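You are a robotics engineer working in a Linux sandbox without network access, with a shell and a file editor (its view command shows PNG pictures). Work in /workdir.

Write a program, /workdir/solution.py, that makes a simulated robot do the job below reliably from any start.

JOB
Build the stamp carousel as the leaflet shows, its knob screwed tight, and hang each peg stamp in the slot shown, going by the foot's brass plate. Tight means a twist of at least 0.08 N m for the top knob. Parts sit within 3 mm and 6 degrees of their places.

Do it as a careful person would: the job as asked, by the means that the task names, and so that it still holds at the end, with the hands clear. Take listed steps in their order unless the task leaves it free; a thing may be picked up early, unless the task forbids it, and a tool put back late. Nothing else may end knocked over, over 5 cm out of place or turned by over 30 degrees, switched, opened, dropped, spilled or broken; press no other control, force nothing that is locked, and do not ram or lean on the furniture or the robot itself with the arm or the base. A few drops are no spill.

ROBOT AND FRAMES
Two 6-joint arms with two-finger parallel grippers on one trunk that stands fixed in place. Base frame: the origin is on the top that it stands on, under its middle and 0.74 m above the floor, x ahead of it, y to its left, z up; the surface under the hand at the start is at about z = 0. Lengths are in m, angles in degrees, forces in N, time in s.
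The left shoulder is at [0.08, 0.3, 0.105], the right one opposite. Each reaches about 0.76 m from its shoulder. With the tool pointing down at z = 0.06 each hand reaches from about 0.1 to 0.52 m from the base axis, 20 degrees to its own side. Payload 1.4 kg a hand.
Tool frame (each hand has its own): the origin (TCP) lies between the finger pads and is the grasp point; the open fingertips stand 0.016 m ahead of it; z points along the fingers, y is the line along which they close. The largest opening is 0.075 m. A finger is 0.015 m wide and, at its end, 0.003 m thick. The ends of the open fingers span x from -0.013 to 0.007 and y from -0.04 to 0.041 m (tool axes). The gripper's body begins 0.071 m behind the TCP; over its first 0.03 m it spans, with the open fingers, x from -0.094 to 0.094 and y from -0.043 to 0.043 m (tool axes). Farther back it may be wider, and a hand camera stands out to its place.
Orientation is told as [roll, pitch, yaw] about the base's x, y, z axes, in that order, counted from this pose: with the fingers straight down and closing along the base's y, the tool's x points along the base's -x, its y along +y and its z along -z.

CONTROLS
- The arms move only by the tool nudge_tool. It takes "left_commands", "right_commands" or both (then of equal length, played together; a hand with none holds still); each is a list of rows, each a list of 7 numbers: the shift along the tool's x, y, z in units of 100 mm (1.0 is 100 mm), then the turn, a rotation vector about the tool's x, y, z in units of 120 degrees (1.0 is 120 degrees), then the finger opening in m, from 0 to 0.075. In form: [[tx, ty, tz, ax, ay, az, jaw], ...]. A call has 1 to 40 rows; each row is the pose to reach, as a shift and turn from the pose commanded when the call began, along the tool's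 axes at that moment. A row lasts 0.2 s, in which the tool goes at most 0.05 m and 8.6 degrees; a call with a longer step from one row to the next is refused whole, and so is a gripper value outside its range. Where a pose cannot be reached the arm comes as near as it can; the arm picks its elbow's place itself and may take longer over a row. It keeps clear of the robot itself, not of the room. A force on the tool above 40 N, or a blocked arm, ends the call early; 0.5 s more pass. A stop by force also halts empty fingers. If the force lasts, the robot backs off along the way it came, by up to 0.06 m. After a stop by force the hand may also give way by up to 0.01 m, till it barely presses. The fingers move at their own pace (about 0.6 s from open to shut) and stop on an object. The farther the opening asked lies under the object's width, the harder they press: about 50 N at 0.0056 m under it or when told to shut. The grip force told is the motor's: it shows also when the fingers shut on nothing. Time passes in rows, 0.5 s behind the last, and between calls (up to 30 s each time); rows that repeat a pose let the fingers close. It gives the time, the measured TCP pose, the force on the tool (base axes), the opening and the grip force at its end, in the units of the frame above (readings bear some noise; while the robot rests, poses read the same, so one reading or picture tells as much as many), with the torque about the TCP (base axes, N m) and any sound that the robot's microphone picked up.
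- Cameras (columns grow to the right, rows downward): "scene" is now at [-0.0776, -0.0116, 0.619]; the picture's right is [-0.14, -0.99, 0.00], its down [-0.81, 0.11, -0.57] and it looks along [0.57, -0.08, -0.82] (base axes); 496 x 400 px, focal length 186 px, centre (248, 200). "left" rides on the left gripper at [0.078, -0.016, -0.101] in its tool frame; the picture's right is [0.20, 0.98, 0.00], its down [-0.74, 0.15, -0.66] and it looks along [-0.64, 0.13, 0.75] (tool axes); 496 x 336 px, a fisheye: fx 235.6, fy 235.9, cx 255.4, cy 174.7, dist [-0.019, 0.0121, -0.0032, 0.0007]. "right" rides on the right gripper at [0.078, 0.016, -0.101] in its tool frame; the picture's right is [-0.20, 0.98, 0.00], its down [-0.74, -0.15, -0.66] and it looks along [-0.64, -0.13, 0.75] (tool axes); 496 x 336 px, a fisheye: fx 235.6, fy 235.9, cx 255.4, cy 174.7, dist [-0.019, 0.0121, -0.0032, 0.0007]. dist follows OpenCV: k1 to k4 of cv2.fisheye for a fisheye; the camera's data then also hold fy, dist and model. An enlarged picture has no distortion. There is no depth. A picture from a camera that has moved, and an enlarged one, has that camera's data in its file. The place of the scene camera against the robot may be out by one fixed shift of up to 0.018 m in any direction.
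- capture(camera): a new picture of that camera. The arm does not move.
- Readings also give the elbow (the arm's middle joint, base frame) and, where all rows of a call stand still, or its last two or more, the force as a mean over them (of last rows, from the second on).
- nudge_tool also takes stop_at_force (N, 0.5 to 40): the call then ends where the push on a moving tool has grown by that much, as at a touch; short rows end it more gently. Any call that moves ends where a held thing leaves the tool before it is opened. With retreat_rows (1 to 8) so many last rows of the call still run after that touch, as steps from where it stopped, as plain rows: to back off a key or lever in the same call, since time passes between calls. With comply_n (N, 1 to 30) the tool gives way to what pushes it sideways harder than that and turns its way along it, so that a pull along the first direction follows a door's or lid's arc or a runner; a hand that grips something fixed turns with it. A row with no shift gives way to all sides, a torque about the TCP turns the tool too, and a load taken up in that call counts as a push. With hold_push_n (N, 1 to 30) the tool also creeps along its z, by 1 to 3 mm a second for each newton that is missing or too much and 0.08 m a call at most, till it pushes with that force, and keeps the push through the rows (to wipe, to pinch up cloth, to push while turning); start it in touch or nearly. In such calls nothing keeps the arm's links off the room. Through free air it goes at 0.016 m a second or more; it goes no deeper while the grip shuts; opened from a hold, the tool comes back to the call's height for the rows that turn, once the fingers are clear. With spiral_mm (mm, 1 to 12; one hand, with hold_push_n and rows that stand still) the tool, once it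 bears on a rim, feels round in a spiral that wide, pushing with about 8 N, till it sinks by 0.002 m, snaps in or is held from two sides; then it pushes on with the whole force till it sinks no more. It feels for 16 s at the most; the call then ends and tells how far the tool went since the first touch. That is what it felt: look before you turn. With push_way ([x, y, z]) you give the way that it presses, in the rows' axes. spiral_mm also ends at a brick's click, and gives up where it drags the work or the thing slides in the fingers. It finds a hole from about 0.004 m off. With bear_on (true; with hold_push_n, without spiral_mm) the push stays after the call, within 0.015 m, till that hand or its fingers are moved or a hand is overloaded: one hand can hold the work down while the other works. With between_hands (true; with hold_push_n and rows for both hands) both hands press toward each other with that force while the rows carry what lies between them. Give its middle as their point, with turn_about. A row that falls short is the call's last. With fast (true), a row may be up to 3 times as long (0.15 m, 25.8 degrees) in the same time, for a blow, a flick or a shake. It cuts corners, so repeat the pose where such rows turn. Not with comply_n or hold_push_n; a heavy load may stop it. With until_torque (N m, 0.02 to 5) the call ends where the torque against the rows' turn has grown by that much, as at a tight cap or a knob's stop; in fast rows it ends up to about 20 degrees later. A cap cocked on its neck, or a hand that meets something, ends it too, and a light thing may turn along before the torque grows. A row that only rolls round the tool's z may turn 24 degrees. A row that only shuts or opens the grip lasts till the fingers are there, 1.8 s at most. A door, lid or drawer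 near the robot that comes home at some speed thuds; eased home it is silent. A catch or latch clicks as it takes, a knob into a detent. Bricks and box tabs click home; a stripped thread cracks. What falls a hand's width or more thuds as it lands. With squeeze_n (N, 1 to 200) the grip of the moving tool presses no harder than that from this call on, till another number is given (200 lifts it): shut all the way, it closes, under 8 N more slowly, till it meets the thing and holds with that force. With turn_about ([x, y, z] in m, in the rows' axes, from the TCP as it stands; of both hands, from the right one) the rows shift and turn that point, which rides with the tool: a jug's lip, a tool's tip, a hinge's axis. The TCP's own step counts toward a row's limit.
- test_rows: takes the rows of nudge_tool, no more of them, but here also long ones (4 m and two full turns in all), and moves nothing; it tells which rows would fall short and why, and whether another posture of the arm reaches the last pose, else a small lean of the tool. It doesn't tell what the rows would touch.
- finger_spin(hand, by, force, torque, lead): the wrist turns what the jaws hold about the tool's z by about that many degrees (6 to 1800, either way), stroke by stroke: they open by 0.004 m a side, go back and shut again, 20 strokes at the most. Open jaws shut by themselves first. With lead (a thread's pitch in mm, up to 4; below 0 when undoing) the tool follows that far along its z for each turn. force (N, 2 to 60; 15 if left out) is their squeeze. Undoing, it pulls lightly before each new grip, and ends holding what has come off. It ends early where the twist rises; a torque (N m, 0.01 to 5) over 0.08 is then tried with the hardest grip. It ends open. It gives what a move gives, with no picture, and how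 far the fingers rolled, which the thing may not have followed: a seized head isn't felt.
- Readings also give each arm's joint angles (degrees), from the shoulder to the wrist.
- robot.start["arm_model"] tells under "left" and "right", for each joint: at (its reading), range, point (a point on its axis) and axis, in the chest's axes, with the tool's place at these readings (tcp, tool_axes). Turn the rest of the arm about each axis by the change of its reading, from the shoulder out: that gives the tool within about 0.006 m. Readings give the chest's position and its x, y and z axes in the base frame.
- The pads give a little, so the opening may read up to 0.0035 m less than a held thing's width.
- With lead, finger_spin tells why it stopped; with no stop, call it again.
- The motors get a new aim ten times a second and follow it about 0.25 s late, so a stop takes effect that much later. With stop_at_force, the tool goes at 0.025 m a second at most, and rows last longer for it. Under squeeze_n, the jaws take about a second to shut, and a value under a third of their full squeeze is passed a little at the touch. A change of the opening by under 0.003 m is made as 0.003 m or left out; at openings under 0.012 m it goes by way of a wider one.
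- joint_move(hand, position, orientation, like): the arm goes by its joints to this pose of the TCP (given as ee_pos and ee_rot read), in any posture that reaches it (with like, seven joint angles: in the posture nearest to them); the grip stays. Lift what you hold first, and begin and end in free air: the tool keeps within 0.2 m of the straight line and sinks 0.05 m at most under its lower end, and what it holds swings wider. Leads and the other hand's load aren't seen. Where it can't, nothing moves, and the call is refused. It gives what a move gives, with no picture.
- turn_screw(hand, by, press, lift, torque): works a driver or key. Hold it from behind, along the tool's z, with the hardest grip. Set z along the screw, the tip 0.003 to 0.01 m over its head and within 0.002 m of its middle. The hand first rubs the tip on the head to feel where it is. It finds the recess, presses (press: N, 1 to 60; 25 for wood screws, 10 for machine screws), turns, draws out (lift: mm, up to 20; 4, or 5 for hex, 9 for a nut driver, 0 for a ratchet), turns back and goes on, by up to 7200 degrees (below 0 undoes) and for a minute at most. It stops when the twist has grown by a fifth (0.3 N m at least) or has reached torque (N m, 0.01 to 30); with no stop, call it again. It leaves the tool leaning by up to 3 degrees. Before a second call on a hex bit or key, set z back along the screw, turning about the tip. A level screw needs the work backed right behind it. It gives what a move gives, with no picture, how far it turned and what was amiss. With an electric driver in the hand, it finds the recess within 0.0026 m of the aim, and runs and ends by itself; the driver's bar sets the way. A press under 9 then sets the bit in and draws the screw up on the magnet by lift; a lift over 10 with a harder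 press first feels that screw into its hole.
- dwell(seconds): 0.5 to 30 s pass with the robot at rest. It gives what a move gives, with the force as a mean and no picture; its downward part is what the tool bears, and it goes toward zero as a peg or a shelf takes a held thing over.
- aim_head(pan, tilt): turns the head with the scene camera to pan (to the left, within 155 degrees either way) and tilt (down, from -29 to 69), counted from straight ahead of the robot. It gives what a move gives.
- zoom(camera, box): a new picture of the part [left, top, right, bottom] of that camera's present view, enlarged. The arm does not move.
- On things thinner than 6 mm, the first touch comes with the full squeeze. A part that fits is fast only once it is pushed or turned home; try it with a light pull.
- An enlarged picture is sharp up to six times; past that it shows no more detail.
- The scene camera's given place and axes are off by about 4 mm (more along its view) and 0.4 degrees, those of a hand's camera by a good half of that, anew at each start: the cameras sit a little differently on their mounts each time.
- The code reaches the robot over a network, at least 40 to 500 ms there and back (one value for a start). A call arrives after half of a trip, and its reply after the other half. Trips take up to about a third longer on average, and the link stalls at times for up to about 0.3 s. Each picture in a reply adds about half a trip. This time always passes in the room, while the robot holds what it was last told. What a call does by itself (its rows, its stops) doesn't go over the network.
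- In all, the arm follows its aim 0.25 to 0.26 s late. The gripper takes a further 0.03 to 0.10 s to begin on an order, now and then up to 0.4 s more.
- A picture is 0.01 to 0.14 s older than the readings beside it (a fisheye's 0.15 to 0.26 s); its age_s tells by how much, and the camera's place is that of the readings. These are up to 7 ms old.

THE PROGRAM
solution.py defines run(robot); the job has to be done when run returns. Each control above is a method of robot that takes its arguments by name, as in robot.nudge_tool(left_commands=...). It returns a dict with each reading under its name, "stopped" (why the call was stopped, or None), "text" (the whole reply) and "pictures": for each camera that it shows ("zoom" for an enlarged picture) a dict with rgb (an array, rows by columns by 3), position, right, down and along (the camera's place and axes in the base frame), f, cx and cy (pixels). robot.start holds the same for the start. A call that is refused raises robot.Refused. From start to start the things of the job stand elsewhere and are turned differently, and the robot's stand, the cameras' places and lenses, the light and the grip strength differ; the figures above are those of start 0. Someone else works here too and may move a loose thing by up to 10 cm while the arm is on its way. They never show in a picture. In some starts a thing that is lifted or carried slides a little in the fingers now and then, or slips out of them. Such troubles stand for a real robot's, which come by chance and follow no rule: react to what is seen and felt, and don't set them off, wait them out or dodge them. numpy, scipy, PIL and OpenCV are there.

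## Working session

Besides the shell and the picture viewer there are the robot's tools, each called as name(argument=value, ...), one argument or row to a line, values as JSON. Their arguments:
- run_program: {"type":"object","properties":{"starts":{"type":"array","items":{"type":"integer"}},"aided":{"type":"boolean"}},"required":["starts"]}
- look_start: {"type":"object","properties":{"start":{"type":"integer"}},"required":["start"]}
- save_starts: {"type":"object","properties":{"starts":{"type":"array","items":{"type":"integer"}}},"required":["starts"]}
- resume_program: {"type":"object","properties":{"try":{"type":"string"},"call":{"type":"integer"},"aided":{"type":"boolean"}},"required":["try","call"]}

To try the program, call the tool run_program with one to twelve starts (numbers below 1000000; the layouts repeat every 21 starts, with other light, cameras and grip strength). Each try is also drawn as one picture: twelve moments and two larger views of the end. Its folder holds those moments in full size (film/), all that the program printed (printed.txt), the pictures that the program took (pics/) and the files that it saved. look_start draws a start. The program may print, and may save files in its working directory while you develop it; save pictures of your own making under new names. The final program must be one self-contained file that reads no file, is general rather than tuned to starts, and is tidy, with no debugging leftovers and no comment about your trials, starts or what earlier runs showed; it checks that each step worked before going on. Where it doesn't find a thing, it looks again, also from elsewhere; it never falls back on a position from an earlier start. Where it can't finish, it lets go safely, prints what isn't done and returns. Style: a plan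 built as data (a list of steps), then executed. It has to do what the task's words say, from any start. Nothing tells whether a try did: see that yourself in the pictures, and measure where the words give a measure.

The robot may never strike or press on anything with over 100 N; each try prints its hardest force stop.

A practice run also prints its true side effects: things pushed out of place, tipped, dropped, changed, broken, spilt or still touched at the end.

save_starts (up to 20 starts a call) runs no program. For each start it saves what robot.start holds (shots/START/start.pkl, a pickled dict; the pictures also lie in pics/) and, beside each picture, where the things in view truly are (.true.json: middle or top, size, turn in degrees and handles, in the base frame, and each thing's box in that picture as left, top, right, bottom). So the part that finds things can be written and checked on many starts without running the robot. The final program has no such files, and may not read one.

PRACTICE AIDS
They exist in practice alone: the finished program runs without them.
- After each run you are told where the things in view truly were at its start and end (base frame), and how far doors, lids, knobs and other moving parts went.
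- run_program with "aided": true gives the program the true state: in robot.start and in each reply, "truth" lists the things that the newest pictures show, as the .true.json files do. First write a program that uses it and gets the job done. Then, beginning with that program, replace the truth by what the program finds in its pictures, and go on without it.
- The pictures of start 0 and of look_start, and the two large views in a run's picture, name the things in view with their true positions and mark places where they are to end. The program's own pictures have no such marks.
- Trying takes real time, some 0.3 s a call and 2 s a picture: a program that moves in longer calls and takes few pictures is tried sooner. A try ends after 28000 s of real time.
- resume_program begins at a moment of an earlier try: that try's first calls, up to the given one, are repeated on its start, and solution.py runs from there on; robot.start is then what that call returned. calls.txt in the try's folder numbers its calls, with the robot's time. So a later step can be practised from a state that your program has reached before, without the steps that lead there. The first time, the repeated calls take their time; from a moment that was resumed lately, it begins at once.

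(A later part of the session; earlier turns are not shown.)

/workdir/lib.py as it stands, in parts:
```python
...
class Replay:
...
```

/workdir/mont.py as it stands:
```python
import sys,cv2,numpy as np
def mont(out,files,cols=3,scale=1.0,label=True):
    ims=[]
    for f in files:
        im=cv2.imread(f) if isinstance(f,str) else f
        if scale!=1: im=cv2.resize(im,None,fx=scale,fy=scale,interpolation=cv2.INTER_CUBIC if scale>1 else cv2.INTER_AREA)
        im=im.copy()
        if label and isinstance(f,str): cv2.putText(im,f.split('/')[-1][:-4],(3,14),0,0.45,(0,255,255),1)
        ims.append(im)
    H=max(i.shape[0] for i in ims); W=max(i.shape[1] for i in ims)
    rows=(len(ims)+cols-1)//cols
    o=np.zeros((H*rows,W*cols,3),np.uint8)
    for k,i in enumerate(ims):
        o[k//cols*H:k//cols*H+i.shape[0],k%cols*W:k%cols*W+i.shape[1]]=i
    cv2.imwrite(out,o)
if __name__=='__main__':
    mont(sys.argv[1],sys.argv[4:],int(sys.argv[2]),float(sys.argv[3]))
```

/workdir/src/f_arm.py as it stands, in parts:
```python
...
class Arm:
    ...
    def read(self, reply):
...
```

```bash
cd /workdir && cat src/k_moves.py src/l_work.py dev.py exp6.py lib.py
```

```text
# ---------------------------------------------------------------- moving and looking

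class Trouble(Exception):
    """Something is not as the step expects it."""


class Mover:
    """Moves the arms by their true poses."""

    def __init__(self, world):
        self.world = world
        self.jaw = {arm: OPEN for arm in world.arms.values()}

    def load(self, arm):
        return next((part for part in self.world.parts.values() if part.known and part.parent is arm), None)

    def rows_call(self, arm, aims, **options):
        """Plays aims (poses as the robot reads them) as rows."""
        before, rows = arm.reading, []
        for aim in aims:
            twist = before.twist_to(aim)
            rows.append([float(v) for v in (*(before.R.T @ twist[:3] / 0.1), *(before.R.T @ twist[3:] / (120 * DEG)), self.jaw[arm])])
        reply = self.world.call('nudge_tool', **{arm.name + '_commands': rows}, **options)
        gone = before.twist_to(arm.reading)
        self.world.belief.fade(arm.name + ' play', 0.95 * np.exp(-norm(gone[:3]) / 0.1 - norm(gone[3:]) / (30 * DEG)), PLAY)
        return reply

    def follow(self, arm, legs, pace=0.03, **options):
        """Takes the tool along legs (lists of true poses), pausing between them. `pace` is a row's length."""
        aims, q, lag = [], arm.joints, arm.lag
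        for leg in legs:
            joints = [arm.joints_for(pose) for pose in leg]
            if min(joint_margin(angles) for angles in joints) < -0.5 * DEG:
                raise Trouble('a pose is out of reach')
            if abs(joints[-1][0] - q[0]) > 0.04 * DEG:
                lag = -np.sign(joints[-1][0] - q[0]) * BACKLASH
            poses = [aims[-1] if aims else arm.reading] + [arm.chain(angles + vec(arm.lag - lag, 0, 0, 0, 0, 0))[0] for angles in joints]
            steps = [a.twist_to(b) for a, b in zip(poses, poses[1:])]
            total = np.r_[0, np.cumsum([max(norm(step[:3]) / pace, norm(step[3:]) / (7 * DEG), 1e-6) for step in steps])]
            count = int(np.ceil(total[-1]))
            for at in np.linspace(0, total[-1], count + 1)[1:]:
                k = min(np.searchsorted(total, at), len(steps)) - 1
                aims.append(poses[k].nudged(steps[k] * (at - total[k]) / (total[k + 1] - total[k])))
            aims.append(aims[-1])
            q = joints[-1]
        for first in range(0, len(aims), 40):
            reply = self.rows_call(arm, aims[first:first + 40], **options)
            if reply['stopped']:
                break
        return reply

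    def glide(self, arm, goal, pace=0.012, **options):
        """A straight move; it fails where the robot ends it early."""
        stopped = self.follow(arm, [line(arm.pose, goal)], pace, **options)['stopped']
        if stopped:
            raise Trouble(stopped)

    def settle(self, arm, goal, within=0.6 * MM):
        """Moves straight to the goal and makes up for the joints' friction."""
        for _ in range(4):
            miss = arm.pose.twist_to(goal)
            if norm(miss[:3]) < within and norm(miss[3:]) < 0.8 * DEG:
                break
            self.glide(arm, goal, 0.008)

    def set_jaw(self, arm, opening, **options):
        self.jaw[arm] = opening
        return self.rows_call(arm, [arm.reading] * 3, **options)

    def travel(self, arm, goal, opening=None):
        """Goes to a pose by a way that is clear of all things."""
        part = self.load(arm)
        width = arm.opening if part or opening is None else max(arm.opening, opening)
        balls = hand_balls(arm, width, part and (part, self.world.local(part)))
        legs = route(Space(self.world), arm, arm.pose, goal, balls)
        if legs is None:
            raise Trouble('no clear way')
        if opening is not None:
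            self.jaw[arm] = opening
        if legs:
            stopped = self.follow(arm, legs)['stopped']
            if stopped:
                raise Trouble(stopped)

    def park(self, arm):
        goal = parking(arm)
        if norm(arm.pose.p - goal.p) > 0.02:
            self.travel(arm, goal)


def parking(arm):
    return Pose([0.22, 0.36 * arm.side, 0.25], tool_axes(10 * DEG * arm.side, 35 * DEG))
# ---------------------------------------------------------------- the job's steps

# Places from which the left hand's camera overlooks the table: x, y, z, yaw, tilt. The right hand's are mirrored.
LOOKOUTS = ((0.24, 0.22, 0.19, -45, 18), (0.39, 0.18, 0.19, -80, 29), (0.36, 0.09, 0.21, 10, 26), (0.23, 0.02, 0.19, -10, 22), (0.21, 0.12, 0.14, -85, 18))
SQUEEZE = 25


class Worker(Mover):
    """Finds, takes and fits the parts."""

    def look(self, arm, also=()):
        return self.world.measure(self.world.capture(arm.name), [p.name for p in self.world.parts.values() if p.known] + list(also))

    def peer(self, arm, point, width):
        return self.world.measure(self.world.zoom(arm.name, point, width))

    def unknown(self):
        return [part for part in self.world.parts.values() if not part.known]

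    def get_ready(self):
        """Finds the parts, and learns where the cameras and hands truly are."""
        world = self.world
        world.call('aim_head', pan=0, tilt=55)
        for arm in world.arms.values():
            lifted = Pose(arm.pose.p + 0.08 * UP, tool_axes(0, 30 * DEG))
            self.follow(arm, [line(arm.pose, lifted), line(lifted, parking(arm))])
        world.capture('scene')
        Finder(world, world.panorama()).find(self.unknown())
        for part in world.parts.values():
            if part.known:
                world.put(part, None, world.pose(part), table_doubt(part, part.rest, 2.5 * MM, 1.5 * DEG))
        world.belief.reset('scene', SCENE_DOUBT, world.belief.x[world.belief.at['scene']])
        for arm in world.arms.values():
            for x, y, z, yaw, tilt in LOOKOUTS:
                self.travel(arm, Pose([x, y * arm.side, z], tool_axes(yaw * arm.side * DEG, tilt * DEG)))
                sighting = world.capture(arm.name)
                world.measure(sighting, ['rim 1', 'rim -1'])
                world.measure(sighting)
                if self.unknown():
                    Finder(world, sighting).find(self.unknown())
            self.park(arm)
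        world.measure(world.panorama())
        world.fence = fence_around([world.pose(part).p[:2] for part in world.parts.values() if part.known])

    def take(self, part, transfer):
        """Takes the part off the table."""
        world, grip, arm = self.world, transfer.grip, transfer.arm
        for other in world.arms.values():
            if other is not arm:
                self.park(other)
        self.travel(arm, grip.tool(world.pose(part), transfer.spin).shifted(HOVER * UP), grip.wide)
        for height in (0.018, 0.0):
            if self.look(arm).get(part.name) is False:
                raise Trouble(f'{part.name} is not where it was')
            self.glide(arm, grip.tool(world.pose(part), transfer.spin).shifted(height * UP))
        self.peer(arm, world.pose(part)(grip.height * 0.7 * UP), 0.075)
        self.settle(arm, grip.tool(world.pose(part), transfer.spin))
        self.set_jaw(arm, 0.0, squeeze_n=SQUEEZE)
        if abs(arm.opening - grip.width + 1 * MM) > 3 * MM:
            raise Trouble(f'{part.name} is not in the fingers')
        rest = arm.pose.inverse() @ world.pose(part)
        rest.p[1] -= rest(grip.height * UP)[1]
        world.put(part, arm, rest, [1 * MM, 0.5 * MM, 1 * MM, 1 * DEG, 2 * DEG, 1 * DEG])
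        tool = arm.pose
        lifts = [0.003 * UP, transfer.way_out + 0.003 * UP] * int(transfer.way_out.any()) + [transfer.way_out + HOVER * UP]
        stops = [tool] + [tool.shifted(lift) for lift in lifts]
        stopped = self.follow(arm, [line(a, b) for a, b in zip(stops, stops[1:])], 0.012)['stopped']
        if stopped:
            raise Trouble(stopped)
        self.check_hold(arm, part)

    def check_hold(self, arm, part, point=None, width=0.085):
        """Measures how the part sits in the fingers."""
        world = self.world
        world.belief.loosen(part.name, [1 * MM, 0.1 * MM, 1 * MM, 0.3 * DEG, 2 * DEG, 0.3 * DEG])
        seen = self.look(arm).get(part.name)
        if not part.keyed:
            seen = self.peer(arm, world.pose(part)(part.shape[0].centre + 0.01 * UP) if point is None else point, width).get(part.name)
        if not seen:
            raise Trouble(f'{part.name} has moved in the fingers')

    def goal(self, arm, part, parent, place):
        """The tool's pose that brings the held part to `place` on the parent."""
        return self.world.pose(parent) @ place @ self.world.local(part).inverse()

    def let_go(self, part, transfer, parent, rest, sigma):
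        arm = transfer.arm
        self.set_jaw(arm, transfer.grip.ajar)
        self.world.put(part, parent, rest, sigma)
        self.world.belief.loosen('foot', table_doubt(self.world.foot, Pose(), 1 * MM, 0.7 * DEG))

    def thread(self, part, seat, transfer):
        """Slides a collar, sleeve or wheel down the spindle."""
        world, arm, foot = self.world, transfer.arm, self.world.foot

        def goal(height):
            return self.goal(arm, part, foot, Pose(height * UP, rot_z(transfer.turn)))

        self.travel(arm, goal(SPINDLE_TOP + 0.016))
        for _ in range(2):
            self.check_hold(arm, part, world.pose(foot)((SPINDLE_TOP + 0.005) * UP))
            self.settle(arm, goal(SPINDLE_TOP + 0.004))
        for height in (SPINDLE_TOP - 0.008, SPINDLE_TOP - 0.024):
            height = max(height, seat.lowest(transfer.grip))
            self.glide(arm, goal(height), 0.004)
            self.check_hold(arm, part, world.pose(foot)((height + 0.005) * UP))
            self.settle(arm, goal(height))
        self.glide(arm, goal(seat.lowest(transfer.grip)), 0.008)
        turn = rot_z(0) if part.keyed else rot_z(transfer.turn)
        self.let_go(part, transfer, foot, Pose(seat.height * UP, turn), [0.5 * MM, 0.5 * MM, 1 * MM, 0.5 * DEG, 0.5 * DEG, 3 * DEG * part.keyed])
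        self.look(arm)
        self.glide(arm, arm.pose.shifted((SPINDLE_TOP + 0.03 - arm.pose.p[2]) * UP))
        self.look(arm)

    def hang(self, part, seat, transfer):
        """Slides a stamp into its slot and lets it down on its head."""
        world, arm, wheel = self.world, transfer.arm, seat.parent

        def goal(out, up):
            return self.goal(arm, part, wheel, seat.at(out, up) @ Pose(R=rot_z(transfer.turn)))

        def neck():
            return world.pose(part)(0.025 * UP)

        self.travel(arm, goal(seat.entry, HOVER))
        self.check_hold(arm, part, neck())
        self.glide(arm, goal(seat.entry, 0.0045))
        for out in (seat.entry - 0.008, 0.006):
            self.check_hold(arm, part, neck())
            self.glide(arm, goal(out, 0.0045), 0.005)
            self.settle(arm, goal(out, 0.0045))
        self.check_hold(arm, part, neck())
        self.settle(arm, goal(0, 0.004))
        self.glide(arm, goal(0, 0.0005), 0.004)
        self.let_go(part, transfer, wheel, seat.home, [1 * MM, 1 * MM, 0.3 * MM, 1.5 * DEG, 1.5 * DEG, 0])
        world.belief.loosen(wheel.name, [0, 0, 0, 0, 0, 1 * DEG])
        self.glide(arm, arm.pose.shifted(HOVER * UP))
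        self.look(arm)

# ======== dev helpers
import pickle, time, os, traceback
class Logged:
    def __init__(s, robot):
        s.robot=robot; s.start=robot.start; s.Refused=robot.Refused; s.log=[]; s.n=0
    def __getattr__(s, name):
        f=getattr(s.robot,name)
        def g(**kw):
            t=time.time(); s.n+=1
            r=f(**kw)
            k={a:b for a,b in r.items() if a not in('pictures',)}
            k['pictures']={c:{a:b for a,b in p.items() if a!='rgb'} for c,p in r.get('pictures',{}).items()}
            s.log.append((name,kw,k,time.time()-t))
            return r
        return g
    def save(s): pickle.dump(s.log,open('log.pkl','wb'))
_LOG=open('dev.txt','w') if os.path.basename(os.getcwd())!='workdir' else open('/dev/null','w')
def note(*a): print(*a,file=_LOG,flush=True)
np.set_printoptions(precision=1,suppress=True,linewidth=200)
_U=np.repeat([1e3,57.3],3)
def _overlay(w,s):
    view=s.view; im=(255*(view.rgb[:,:,::-1]/255.)**0.7).astype('u1'); x=w.belief.x
    for o in outlines(view,w.camera(s.camera,view,x)[0],{k:b[:2] for k,b in w.bodies(s.camera,x).items()}):
        if o.piece.material=='robot' or o.piece.kind=='rim': continue
        for p in o.uv[o.free]: cv2.circle(im,tuple(np.round(p*8).astype(int)),5,(0,255,0),-1,cv2.LINE_AA,3)
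    return im
_measure=World.measure
def _m(w,s,*a,**k):
    before=w.frames(w.belief.x); v=_measure(w,s,*a,**k); n=w.robot.n; after=w.frames(w.belief.x)
    if k.get('aligned'): return v
    os.makedirs('m',exist_ok=True); cv2.imwrite(f'm/{n:04d}.jpg',_overlay(w,s))
    t=f'{n} see {s.camera} {"zoom" if s.view.dist is None else "full"} n={sum(x[1] for x in w.support.values()):.0f} low='+','.join(f'{k}:{x[0]:.2f}/{x[1]:.0f}' for k,x in w.support.items() if x[0]<0.7 and x[1]>6)
    for a in w.arms.values():
        if a.name==s.camera: t+=f' dtool={before[a][0].twist_to(after[a][0])*_U}'
    for p in w.parts.values():
        if p.known and isinstance(p.parent,Arm):
            L=w.local(p); F=w.pose(w.foot).inverse()@w.pose(p); sp=w.support.get(p.name,(0,0))
            t+=f' held {p.name} {sp[0]:.2f}/{sp[1]:.0f} off={w.belief.x[w.belief.at[p.name]]*_U} onfoot={F.p*1e3} lean={F.axis[:2]*57.3}'+(f' yaw={azimuth(F.R[:,0])/DEG:.1f}' if p.keyed else '')+f' sd={w.doubt_between(p,w.foot)*1e3:.1f}'
    note(t); return v
World.measure=_m
_rows=Mover.rows_call
def _r(m,arm,aims,**k):
    r=_rows(m,arm,aims,**k)
    note(f"{m.world.robot.n} move {arm.name} {len(aims)} t={r['clock']} at={arm.pose.p*1e3} miss={arm.reading.twist_to(aims[-1])*_U} w={arm.opening*1e3:.1f} g={r[arm.name+'_finger_force']} F={r[arm.name+'_wrist_force']} T={r[arm.name+'_torque']}",r['stopped'] or '',[l for l in r['text'].split('\n') if 'sound' in l or 'hear' in l] or '')
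    return r
Mover.rows_call=_r
def checkpoint(worker,label):
    w=worker.world; r=w.robot; w.robot=None
    pickle.dump(worker,open(f'ck{r.n}.pkl','wb')) if 0 else None
    state=dict(x=w.belief.x,P=w.belief.P,white=w.white,fence=w.fence,n=r.n,
        views={k:dict(v.__dict__,stated=(v.stated.p,v.stated.R)) for k,v in w.full_view.items()},
        parts={k:(p.parent.name if p.parent else None,(p.rest.p,p.rest.R) if p.known else None) for k,p in w.parts.items()},
        arms={k:(a.lag,a.base_angle,a.mount.p,a.mount.R,worker.jaw[a]) for k,a in w.arms.items()})
    w.robot=r; w.call('dwell',seconds=0.5); state['n']=r.n
    pickle.dump(state,open(f'ck{r.n}.pkl','wb')); note('CHECKPOINT',r.n,label)
def restore(robot,run,n):
    st=pickle.load(open(f'/workdir/runs/{run}/ck{n}.pkl','rb')); first=robot.start
    robot.start=pickle.load(open(f'/workdir/runs/{run}/start.pkl','rb')); pickle.dump(robot.start,open('start.pkl','wb'))
    w=World(robot); robot.n=n; wk=Worker(w); w.belief.x,w.belief.P,w.white,w.fence=st['x'],st['P'],st['white'],st['fence']
    for k,d in st['views'].items(): v=View.__new__(View); v.__dict__=dict(d,stated=Pose(*d['stated'])); w.full_view[k]=v
    for k,(par,rest) in st['parts'].items():
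        p=w.parts[k]; p.parent=w.arms.get(par) or w.parts.get(par); p.rest=rest and Pose(*rest)
    for k,(lag,b,p,R,j) in st['arms'].items(): a=w.arms[k]; a.read(first); a.lag,a.base_angle,a.mount,wk.jaw[a]=lag,b,Pose(p,R),j
    return wk
def begin(robot):
    pickle.dump(dict(robot.start),open('start.pkl','wb')); return Worker(World(robot))
def do(k,name,seat_of,skill):
    w=k.world; part=w.parts[name]; seat=seat_of(part); tr=choose_transfer(w,part,seat,list(w.arms.values()))
    note('=====',name,tr.arm.name,tr.grip.tilt/DEG,tr.spin/DEG,tr.turn/DEG,tr.cost)
    k.take(part,tr); skill(part,seat,tr); note('local',name,w.local(part).p*1e3,rotvec(w.local(part).R)/DEG); checkpoint(k,name)
def run(robot):
    robot=Logged(robot)
    try:
        k=begin(robot); w=k.world
        k.get_ready(); note({n:w.pose(p).p[:2]*1e3 for n,p in w.parts.items() if p.known}); note('x',w.belief.x[w.belief.at['left']]*np.r_[[1e3]*3,[57.3]*6],w.belief.x[w.belief.at['right']]*np.r_[[1e3]*3,[57.3]*6],w.belief.x[:6]*_U); checkpoint(k,'ready')
        do(k,'collar1',lambda p:SpindleSeat(w,p,10*MM),k.thread)
        do(k,'sleeve1',lambda p:SpindleSeat(w,p,18*MM),k.thread)
    except Exception: note(traceback.format_exc())
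    finally: robot.save()
import os; os.environ['OMP_NUM_THREADS']='1'; os.environ['OPENBLAS_NUM_THREADS']='1'
import pickle,json,glob,sys,time
for f in sorted(glob.glob('/workdir/src/*.py')): exec(compile(open(f).read(),f,'exec'))
from mont import mont
np.set_printoptions(precision=2,suppress=True,linewidth=200)
U=np.repeat([1e3,57.3],3)
def truth(start):
    out={}
    for t in json.load(open(f'/workdir/shots/{start}/pics/000_scene.true.json'))['things']:
        n=t['name']; w=n.split()
        k='foot' if 'foot' in n else w[1] if 'collar' in n or 'sleeve' in n or 'stamp' in n else n[0]+'wheel'
        if k in('collar','sleeve'): k+='2' if k+'1' in out else '1'
        out[k]=Pose([t['centre'][0],t['centre'][1],0],rot_z((t['yaw']-90)*DEG))
    return out
class Replay:
    class Refused(Exception): pass
    def __init__(s,run):
        s.dir=f'/workdir/runs/{run}'; s.log=pickle.load(open(s.dir+'/log.pkl','rb')); s.n=0
        f=s.dir+'/start.pkl'
        s.start=pickle.load(open(f if os.path.exists(f) else f'/workdir/shots/{run.split("start")[1]}/start.pkl','rb'))
    def reply(s,n):
        name,kw,r,_=s.log[n-1]; r=dict(r)
        r['pictures']={c:dict(p,rgb=cv2.imread(f'{s.dir}/pics/{n+1:03d}_{c}.png')[:,:,::-1]) for c,p in r['pictures'].items()}
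        return r
    def __getattr__(s,name):
        def g(**kw):
            s.n+=1; assert s.log[s.n-1][0]==name,(s.n,name,s.log[s.n-1][0]); return s.reply(s.n)
        return g
def overlay(w,s,scale=1,gamma=0.7,label=False):
    view=s.view; im=(255*(view.rgb[:,:,::-1]/255.)**gamma).astype('u1'); im=cv2.resize(im,None,fx=scale,fy=scale,interpolation=cv2.INTER_CUBIC)
    x=w.belief.x; seen=set()
    for o in outlines(view,w.camera(s.camera,view,x)[0],{k:b[:2] for k,b in w.bodies(s.camera,x).items()}):
        if o.piece.material=='robot' or o.piece.kind=='rim': continue
        for p in o.uv[o.free]: cv2.circle(im,tuple(np.round(((p+.5)*scale-.5)*8).astype(int)),6,(0,255,0),-1,cv2.LINE_AA,3)
        if label and o.name not in seen: cv2.putText(im,o.name,tuple((o.uv.max(0)*scale).astype(int)),0,0.5,(0,255,255),1); seen.add(o.name)
    return im
```

```bash
cd /workdir && ls runs/010_start1 runs/010_start1/film | head -60; cat runs/010_start1/printed.txt | head -20; cat build.py; cat mont.py; cat shots/1/pics/000_scene.true.json | head -c 2500
```

```text
runs/010_start1:
calls.txt
ck112.pkl
ck39.pkl
ck71.pkl
dev.txt
film
film.png
log.pkl
m
pics
printed.txt
solution.py
start.pkl

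runs/010_start1/film:
00_0s.png
01_8s.png
02_30s.png
03_43s.png
04_56s.png
05_66s.png
06_77s.png
07_91s.png
08_103s.png
09_115s.png
10_129s.png
11_144s.png
import sys,glob
src=[open(f).read().strip('\n') for f in sorted(glob.glob('/workdir/src/*.py'))]
extra=[open(f).read() for f in sys.argv[1:]]
open('/workdir/solution.py','w').write('\n\n\n'.join(src+extra)+'\n')
import sys,cv2,numpy as np
def mont(out,files,cols=3,scale=1.0,label=True):
    ims=[]
    for f in files:
        im=cv2.imread(f) if isinstance(f,str) else f
        if scale!=1: im=cv2.resize(im,None,fx=scale,fy=scale,interpolation=cv2.INTER_CUBIC if scale>1 else cv2.INTER_AREA)
        im=im.copy()
        if label and isinstance(f,str): cv2.putText(im,f.split('/')[-1][:-4],(3,14),0,0.45,(0,255,255),1)
        ims.append(im)
    H=max(i.shape[0] for i in ims); W=max(i.shape[1] for i in ims)
    rows=(len(ims)+cols-1)//cols
    o=np.zeros((H*rows,W*cols,3),np.uint8)
    for k,i in enumerate(ims):
        o[k//cols*H:k//cols*H+i.shape[0],k%cols*W:k%cols*W+i.shape[1]]=i
    cv2.imwrite(out,o)
if __name__=='__main__':
    mont(sys.argv[1],sys.argv[4:],int(sys.argv[2]),float(sys.argv[3]))
{"time_s": 0.0, "things": [{"name": "carousel foot", "centre": [0.331, 0.022, 0.073], "size": [0.112, 0.112, 0.146], "yaw": -82.0, "tilt": 0, "foot_top_z": [0.0, 0.146], "box": [208, 144, 248, 197]}, {"name": "brass collar", "centre": [0.482, 0.215, 0.004], "size": [0.026, 0.026, 0.008], "yaw": -162.0, "tilt": 0, "foot_top_z": [0.0, 0.008], "box": [160, 139, 169, 146]}, {"name": "spindle sleeve", "centre": [0.403, 0.204, 0.018], "size": [0.021, 0.021, 0.036], "yaw": -167.0, "tilt": 0, "foot_top_z": [0.0, 0.036], "box": [159, 153, 170, 166]}, {"name": "large slotted wheel", "centre": [0.418, -0.216, 0.009], "size": [0.166, 0.166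, 0.018], "yaw": -98.0, "tilt": 0, "foot_top_z": [0.0, 0.018], "box": [279, 131, 335, 174]}, {"name": "spindle sleeve", "centre": [0.491, 0.016, 0.018], "size": [0.021, 0.021, 0.036], "yaw": 146.0, "tilt": 0, "foot_top_z": [0.0, 0.036], "box": [225, 127, 232, 140]}, {"name": "small slotted wheel", "centre": [0.14, -0.038, 0.009], "size": [0.109, 0.109, 0.018], "yaw": -107.0, "tilt": 0, "foot_top_z": [0.0, 0.018], "box": [233, 221, 278, 264]}, {"name": "brass collar", "centre": [0.418, 0.247, 0.004], "size": [0.026, 0.026, 0.008], "yaw": -168.0, "tilt": 0, "foot_top_z": [0.0, 0.008], "box": [147, 155, 157, 164]}, {"name": "large red peg stamp", "centre": [0.221, 0.101, 0.027], "size": [0.028, 0.027, 0.053], "yaw": -159.0, "tilt": 0, "foot_top_z": [0.0, 0.053], "box": [192, 204, 205, 221]}, {"name": "large orange peg stamp", "centre": [0.328, 0.24, 0.027], "size": [0.028, 0.027, 0.053], "yaw": -179.0, "tilt": 0, "foot_top_z": [0.0, 0.053], "box": [141, 172, 156, 189]}, {"name": "large yellow peg stamp", "centre": [0.214, 0.264, 0.027], "size": [0.028, 0.027, 0.053], "yaw": 170.0, "tilt": 0, "foot_top_z": [0.0, 0.053], "box": [124, 211, 141, 228]}, {"name": "large green peg stamp", "centre": [0.343, 0.141, 0.027], "size": [0.028, 0.027, 0.053], "yaw": -176.0, "tilt": 0, "foot_top_z": [0.0, 0.053], "box": [179, 166, 192, 183]}, {"name": "large teal peg stamp", "centre": [0.167, 0.071, 0.027], "size": [0.028, 0.027, 0.053], "yaw": 167.0, "tilt": 0, "foot_top_z": [0.0, 0.053], "box": [205, 224, 217, 240]}, {"name": "large blue peg stamp", "centre": [0.336, 0.189, 0.027], "size": [0.028, 0.027, 0.053], "yaw": 169.0, "tilt": 0, "foot_top_z": [0.0, 0.053], "box": [161, 169, 174, 186]}, {"name": "large purple peg stamp", "centre": [0.216, 0.208, 0.027], "size": [0.028, 0.027, 0.053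], "yaw": 150.0, "tilt": 0, "foot_top_z": [0.0, 0.053], "box": 
```

```bash
cd /workdir && sed -n 1,200p runs/010_start1/dev.txt | cut -c1-230 | sed -n 25,75p
```

```text
26 move right 15 t=50.1 at=[360.1 -92.6 211.6] miss=[-0.2  2.6 -1.7 -0.4 -0.1 -0.3] w=75.0 g=0.1 F=[0.0, 1.2, 0.4] T=[0.01, 0.02, 0.02]  
27 see right full n=69 low= dtool=[-0.  -0.1 -0.  -0.   0.   0. ]
27 see right full n=148 low= dtool=[-0.5  0.4 -1.  -0.3  0.3  0.3]
28 move right 7 t=52.5 at=[231.7 -17.  188.3] miss=[-1.4 -3.2  1.9  0.3  0.2  0.3] w=75.0 g=0.1 F=[0.2, 0.8, 2.1] T=[-0.01, -0.01, -0.01]  
29 see right full n=69 low= dtool=[ 0.1  0.   0.  -0.  -0.   0. ]
29 see right full n=353 low= dtool=[-1.6 -1.5 -2.2 -0.5 -0.1  0.4]
30 move right 12 t=56.1 at=[ 211.  -120.5  143.6] miss=[-0.5  1.1 -2.1 -0.  -0.1  0.1] w=75.0 g=0.1 F=[0.6, 0.4, 0.4] T=[0.01, -0.02, -0.02]  
31 see right full n=69 low= dtool=[ 0.  0. -0.  0. -0.  0.]
31 see right full n=308 low=foot:0.63/36 dtool=[ 1.  -1.6 -1.  -0.4 -0.2 -0.1]
32 move right 15 t=60.2 at=[ 220.7 -360.8  247.9] miss=[-1.4  1.7  2.5  0.2 -0.  -0.3] w=75.0 g=0.1 F=[0.2, 0.6, 0.0] T=[-0.01, -0.03, -0.01]  
38 see scene zoom n=1145 low=
{'foot': array([331.2,  27.7]), 'lwheel': array([ 419.7, -209.6]), 'swheel': array([140.8, -34. ]), 'red': array([220.2, 105.8]), 'orange': array([326.9, 245.4]), 'yellow': array([212. , 268.9]), 'green': array([342.7, 146.7]), 't
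x [-2.3  2.5  0.1 -0.5  0.2  0.2  0.2 -0.3 -3.9] [ 0.7  3.8  1.3  0.6  0.2  0.5 -0.2  0.9  0.6] [  2.4  -0.8 -12.4   0.4   0.    0. ]
CHECKPOINT 39 ready
===== collar1 left 28.0 70.0 49.99999999999999 7.382700739411932
40 move left 12 t=66.3 at=[414.2 247.6  60.5] miss=[ 1.   0.3 -2.1  0.5 -0.   0.3] w=40.9 g=0.0 F=[-0.5, -0.4, -0.3] T=[-0.04, 0.06, -0.06]  
41 see left full n=199 low= dtool=[ 1.6 -1.4  0.9  0.  -0.2  0. ]
42 move left 4 t=68.0 at=[417.5 247.1  37.4] miss=[-2.5  0.9 -1.2 -0.2  0.1 -0.3] w=40.9 g=0.0 F=[-0.1, 0.3, 0.0] T=[0.01, 0.03, -0.03]  
43 see left full n=215 low= dtool=[-0.   0.3  0.4 -0.1 -0.1  0. ]
44 move left 3 t=69.5 at=[414.1 247.9  17.6] miss=[ 0.8 -0.1  0.6 -0.2  0.1 -0.2] w=40.9 g=0.0 F=[-0.4, -0.6, 0.8] T=[0.01, 0.0, -0.01]  
45 see left zoom n=146 low= dtool=[ 0.7  0.1 -0.1 -0.2 -0.   0. ]
46 move left 2 t=70.8 at=[414.2 247.1  17.4] miss=[ 0.7  0.7  1.  -0.1 -0.1  0.1] w=40.9 g=0.2 F=[-0.1, 0.9, 0.6] T=[0.01, -0.01, 0.01]  
47 move left 2 t=71.8 at=[415.5 247.5  19.9] miss=[-0.7  0.3 -1.5 -0.   0.  -0.1] w=40.9 g=0.0 F=[-1.4, 0.7, 0.0] T=[0.01, 0.02, -0.03]  
48 move left 2 t=72.8 at=[414.4 248.2  18.1] miss=[ 0.4 -0.4  0.3 -0.1 -0.1 -0.2] w=40.9 g=0.0 F=[0.1, -0.4, -0.2] T=[0.01, 0.0, 0.01]  
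49 move left 2 t=73.8 at=[414.1 248.5  17.8] miss=[ 0.7 -0.7  0.6  0.3 -0.2  0.2] w=40.9 g=0.1 F=[0.6, -0.6, -0.6] T=[0.02, 0.04, 0.02]  
50 move left 3 t=75.8 at=[414.3 248.7  18.3] miss=[-0.1  0.4 -0.6 -0.   0.2  0.1] w=24.9 g=24.7 F=[0.3, -0.6, -0.4] T=[0.0, 0.01, -0.02]  
51 move left 5 t=77.4 at=[415.9 248.7  57.3] miss=[-1.8  0.1  1.  -0.  -0.1  0.2] w=24.9 g=24.5 F=[-0.3, 0.1, -0.4] T=[0.02, -0.01, 0.0]  
52 see left full n=205 low= dtool=[-0.2 -0.3  0.1  0.  -0.   0.1] held collar1 1.00/20 off=[-0.4 -0.   0.9 -0.2 -1.1  0.2] onfoot=[-119.3 -210.7   38.4] lean=[0.2 1.2] sd=1.2
53 see left zoom n=115 low=sleeve1:0.50/50 dtool=[-0.  0. -0.  0.  0. -0.] held collar1 0.93/65 off=[-0.8  0.3  1.1 -0.1 -0.5  0.1] onfoot=[-119.2 -211.2   38.3] lean=[0.  0.6] sd=0.9
54 move left 27 t=84.2 at=[326.2  33.3 181.1] miss=[ 0.9 -0.7 -0.4 -0.3 -0.  -0.2] w=24.9 g=25.4 F=[0.9, -0.8, 0.7] T=[0.0, -0.01, 0.01]  
55 see left full n=245 low= dtool=[ 0.6  0.7 -0.7  0.3  0.1 -0. ] held collar1 1.00/21 off=[-0.9  0.3  1.7 -0.1 -0.7  0.2] onfoot=[  0.   -1.6 160.8] lean=[0.1 0.5] sd=0.9
56 see left zoom n=289 low=knob:0.49/41 dtool=[ 0.  -0.5  0.1  0.1  0.1 -0. ] held collar1 0.92/69 off=[-0.8  0.4  1.3 -0.2 -0.2  0.1] onfoot=[  0.2  -1.4 161.2] lean=[-0.2  1.1] sd=0.5
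57 move left 3 t=86.1 at=[327.4  32.7 168.7] miss=[-0.4 -0.2  0.5 -0.1  0.1 -0.1] w=24.9 g=24.6 F=[0.4, -0.1, 1.5] T=[-0.01, 0.01, 0.04]  
58 see left full n=243 low= dtool=[-0.1  0.3 -0.1  0.  -0.1 -0.1] held collar1 1.00/21 off=[-1.3  0.3  2.1 -0.3 -0.8  0.2] onfoot=[ -0.8   0.3 148.9] lean=[ 0.6 -0.5] sd=0.9
59 see left zoom n=276 low=knob:0.41/39 dtool=[-0.  -0.3 -0.   0.1  0.1 -0. ] held collar1 0.95/67 off=[-0.9  0.3  1.3 -0.2 -0.   0.2] onfoot=[ -0.3  -0.1 149.5] lean=[0.1 0.2] sd=0.5
60 move left 4 t=88.2 at=[326.9  32.9 157.3] miss=[ 0.1 -0.2 -0.2  0.1 -0.1  0.1] w=24.9 g=24.9 F=[0.4, -0.5, 0.3] T=[0.01, -0.01, -0.01]  
61 see left full n=253 low= dtool=[ 0.1  0.4 -0.3 -0.  -0.1  0. ] held collar1 1.00/21 off=[-1.   0.3  1.9 -0.2 -0.7  0.2] onfoot=[ -0.2  -0.2 137.5] lean=[ 0.4 -0.7] sd=0.9
62 see left zoom n=261 low=knob:0.39/38 dtool=[ 0.  -0.2  0.   0.1  0.1 -0. ] held collar1 0.95/67 off=[-0.8  0.3  1.2 -0.1 -0.   0.2] onfoot=[  0.1  -0.5 138. ] lean=[-0.1 -0.1] sd=0.5
63 move left 6 t=90.7 at=[327.3  32.2 141.2] miss=[-0.3  0.3  0.   0.3  0.   0.1] w=24.9 g=24.9 F=[-0.2, 0.4, 0.0] T=[-0.01, 0.01, 0.05]  
64 see left full n=271 low= dtool=[-0.1  0.4  0.1 -0.  -0.1  0. ] held collar1 1.00/14 off=[-0.9  0.3  1.7 -0.1 -0.3  0.2] onfoot=[ -0.4   0.3 121.9] lean=[ 0.3 -0.6] sd=0.9
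65 see left zoom n=267 low=knob:0.37/40 dtool=[-0.  -0.3  0.1  0.1  0.1 -0. ] held collar1 0.96/51 off=[-0.8  0.4  1.1 -0.1 -0.4  0.1] onfoot=[ -0.2   0.2 122.4] lean=[ 0.2 -0.6] sd=0.4
66 move left 9 t=93.8 at=[326.3  31.6  80.5] miss=[ 0.8  0.5 -0.   0.3  0.1  0.1] w=24.9 g=24.7 F=[-0.5, 0.3, 0.0] T=[0.01, 0.0, 0.0]  
67 move left 3 t=95.2 at=[326.2  30.9  80.5] miss=[ 0.1  0.7  0.1 -0.   0.   0.1] w=35.0 g=0.0 F=[-0.4, 0.5, -0.6] T=[0.01, 0.0, 0.0]  
68 see left full n=354 low=collar1:0.62/20 dtool=[ 1.1  1.2 -0.7  0.  -0.1  0.1]
69 move left 10 t=98.1 at=[326.4  31.4 177.2] miss=[-0.3 -0.5 -0.8  0.1  0.1 -0. ] w=35.0 g=0.0 F=[-1.2, 0.7, -0.1] T=[0.02, 0.01, 0.02]  
70 see left full n=229 low= dtool=[ 0.5  0.7  0.1  0.2 -0.   0.1]
local collar1 [-0.6  0.4 10.2] [ 0.1 -0.  50. ]
CHECKPOINT 71 collar1
===== sleeve1 left 28.0 340.0 -220.00000000000003 3.9909435615685345
72 move left 15 t=103.4 at=[393.4 211.2  81.9] miss=[ 2.  -0.8 -1.3 -0.5 -0.4 -0.3] w=35.0 g=0.2 F=[-0.1, 0.3, 0.8] T=[0.03, 0.03, 0.02]  
73 see left full n=268 low=collar1:0.50/14 dtool=[ 0.2  0.1  0.7 -0.2 -0.3 -0. ]
```

```bash
cd /workdir && python3 mont.py /tmp/m.png 3 1.0 runs/010_start1/m/0056.jpg runs/010_start1/m/0065.jpg runs/010_start1/m/0068.jpg runs/010_start1/pics/057_zoom.png runs/010_start1/pics/066_zoom.png runs/010_start1/pics/069_left.png; ls t*.py; grep -l "DIM\|dims" t*.py; cat t11.py | head -60
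```

```text
t1.py
t10.py
t11.py
t12.py
t13.py
t14.py
t2.py
t3.py
t4.py
t5.py
t6.py
t7.py
t8.py
t9.py
t4.py
t8.py
exec(open('vlib2.py').read())
ims=[]
for run in ('004_start0','004_start2','004_start3'):
    import os
    print(run,sorted(os.listdir(f'runs/{run}')),len(os.listdir(f'runs/{run}/pics')))
P=pics('007_start2',tag='map')
mont('pics/a.png',[v.rgb[:,:,::-1] for c,v,r in P],3)[ WARN:0@0.031] global loadsave.cpp:275 findDecoder imread_('runs/010_start1/pics/057_zoom.png'): can't open/read file: check file path/integrity
Traceback (most recent call last):
  File "/workdir/mont.py", line 17, in <module>
    mont(sys.argv[1],sys.argv[4:],int(sys.argv[2]),float(sys.argv[3]))
    ~~~~^^^^^^^^^^^^^^^^^^^^^^^^^^^^^^^^^^^^^^^^^^^^^^^^^^^^^^^^^^^^^^
  File "/workdir/mont.py", line 7, in mont
    im=im.copy()
       ^^^^^^^
AttributeError: 'NoneType' object has no attribute 'copy'
```

View /tmp/m.png

```text
The path /tmp/m.png does not exist. Please provide a valid path.
```

```bash
cd /workdir && ls runs/010_start1/pics | head -80 | tr '\n' ' '; head -5 runs/010_start1/calls.txt | cut -c1-200
```

```text
000_left.json 000_left.png 000_right.json 000_right.png 000_scene.json 000_scene.png 005_scene.json 005_scene.png 006_zoom.json 006_zoom.png 007_zoom.json 007_zoom.png 008_zoom.json 008_zoom.png 009_zoom.json 009_zoom.png 010_zoom.json 010_zoom.png 011_zoom.json 011_zoom.png 014_left.json 014_left.png 016_left.json 016_left.png 019_left.json 019_left.png 021_left.json 021_left.png 024_left.json 024_left.png 028_right.json 028_right.png 030_right.json 030_right.png 033_right.json 033_right.png 035_right.json 035_right.png 038_right.json 038_right.png 040_zoom.json 040_zoom.png 041_zoom.json 041_zoom.png 042_zoom.json 042_zoom.png 043_zoom.json 043_zoom.png 044_zoom.json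 044_zoom.png 045_zoom.json 045_zoom.png 050_left.json 050_left.png 052_left.json 052_left.png 054_zoom.json 054_zoom.png 063_left.json 063_left.png 064_zoom.json 064_zoom.png 067_left.json 067_left.png 068_zoom.json 068_zoom.png 070_left.json 070_left.png 071_zoom.json 071_zoom.png 073_left.json 073_left.png 074_zoom.json 074_zoom.png 077_left.json 077_left.png 078_zoom.json 078_zoom.png 081_left.json 081_left.png 1 1.1 s aim_head
2 4.6 s nudge_tool
3 8.0 s nudge_tool
4 8.1 s capture
5 8.2 s zoom
```

```bash
cd /workdir && python3 - <<'E'
import re
s=open('lib.py').read()
s=s.replace("""        f=s.dir+'/start.pkl'
""","""        files=iter(sorted((f for f in glob.glob(s.dir+'/pics/*.png') if not os.path.basename(f).startswith('000_')),key=lambda f:int(os.path.basename(f).split('_')[0])))
        s.files={(n+1,c):next(files,None) for n,e in enumerate(s.log) for c in e[2]['pictures']}
        f=s.dir+'/start.pkl'
""").replace("cv2.imread(f'{s.dir}/pics/{n+1:03d}_{c}.png')","cv2.imread(s.files[n,c])")
open('lib.py','w').write(s)
E
python3 - <<'E'
exec(open('/workdir/lib.py').read())
R=Replay('010_start1')
print([(k,os.path.basename(v)) for k,v in list(R.files.items())][-6:], len(R.files), len(glob.glob(R.dir+'/pics/*.png')))
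f=lambda n:[v for k,v in R.files.items() if k[0]==n][0]
mont('/tmp/m.png',[R.dir+'/m/0056.jpg',R.dir+'/m/0065.jpg',R.dir+'/m/0068.jpg',f(56),f(65),f(68)],3)
E
```

```text
[((99, 'left'), '118_left.png'), ((100, 'zoom'), '119_zoom.png'), ((103, 'left'), '122_left.png'), ((104, 'zoom'), '123_zoom.png'), ((109, 'left'), '129_left.png'), ((111, 'left'), '131_left.png')] 53 56
```

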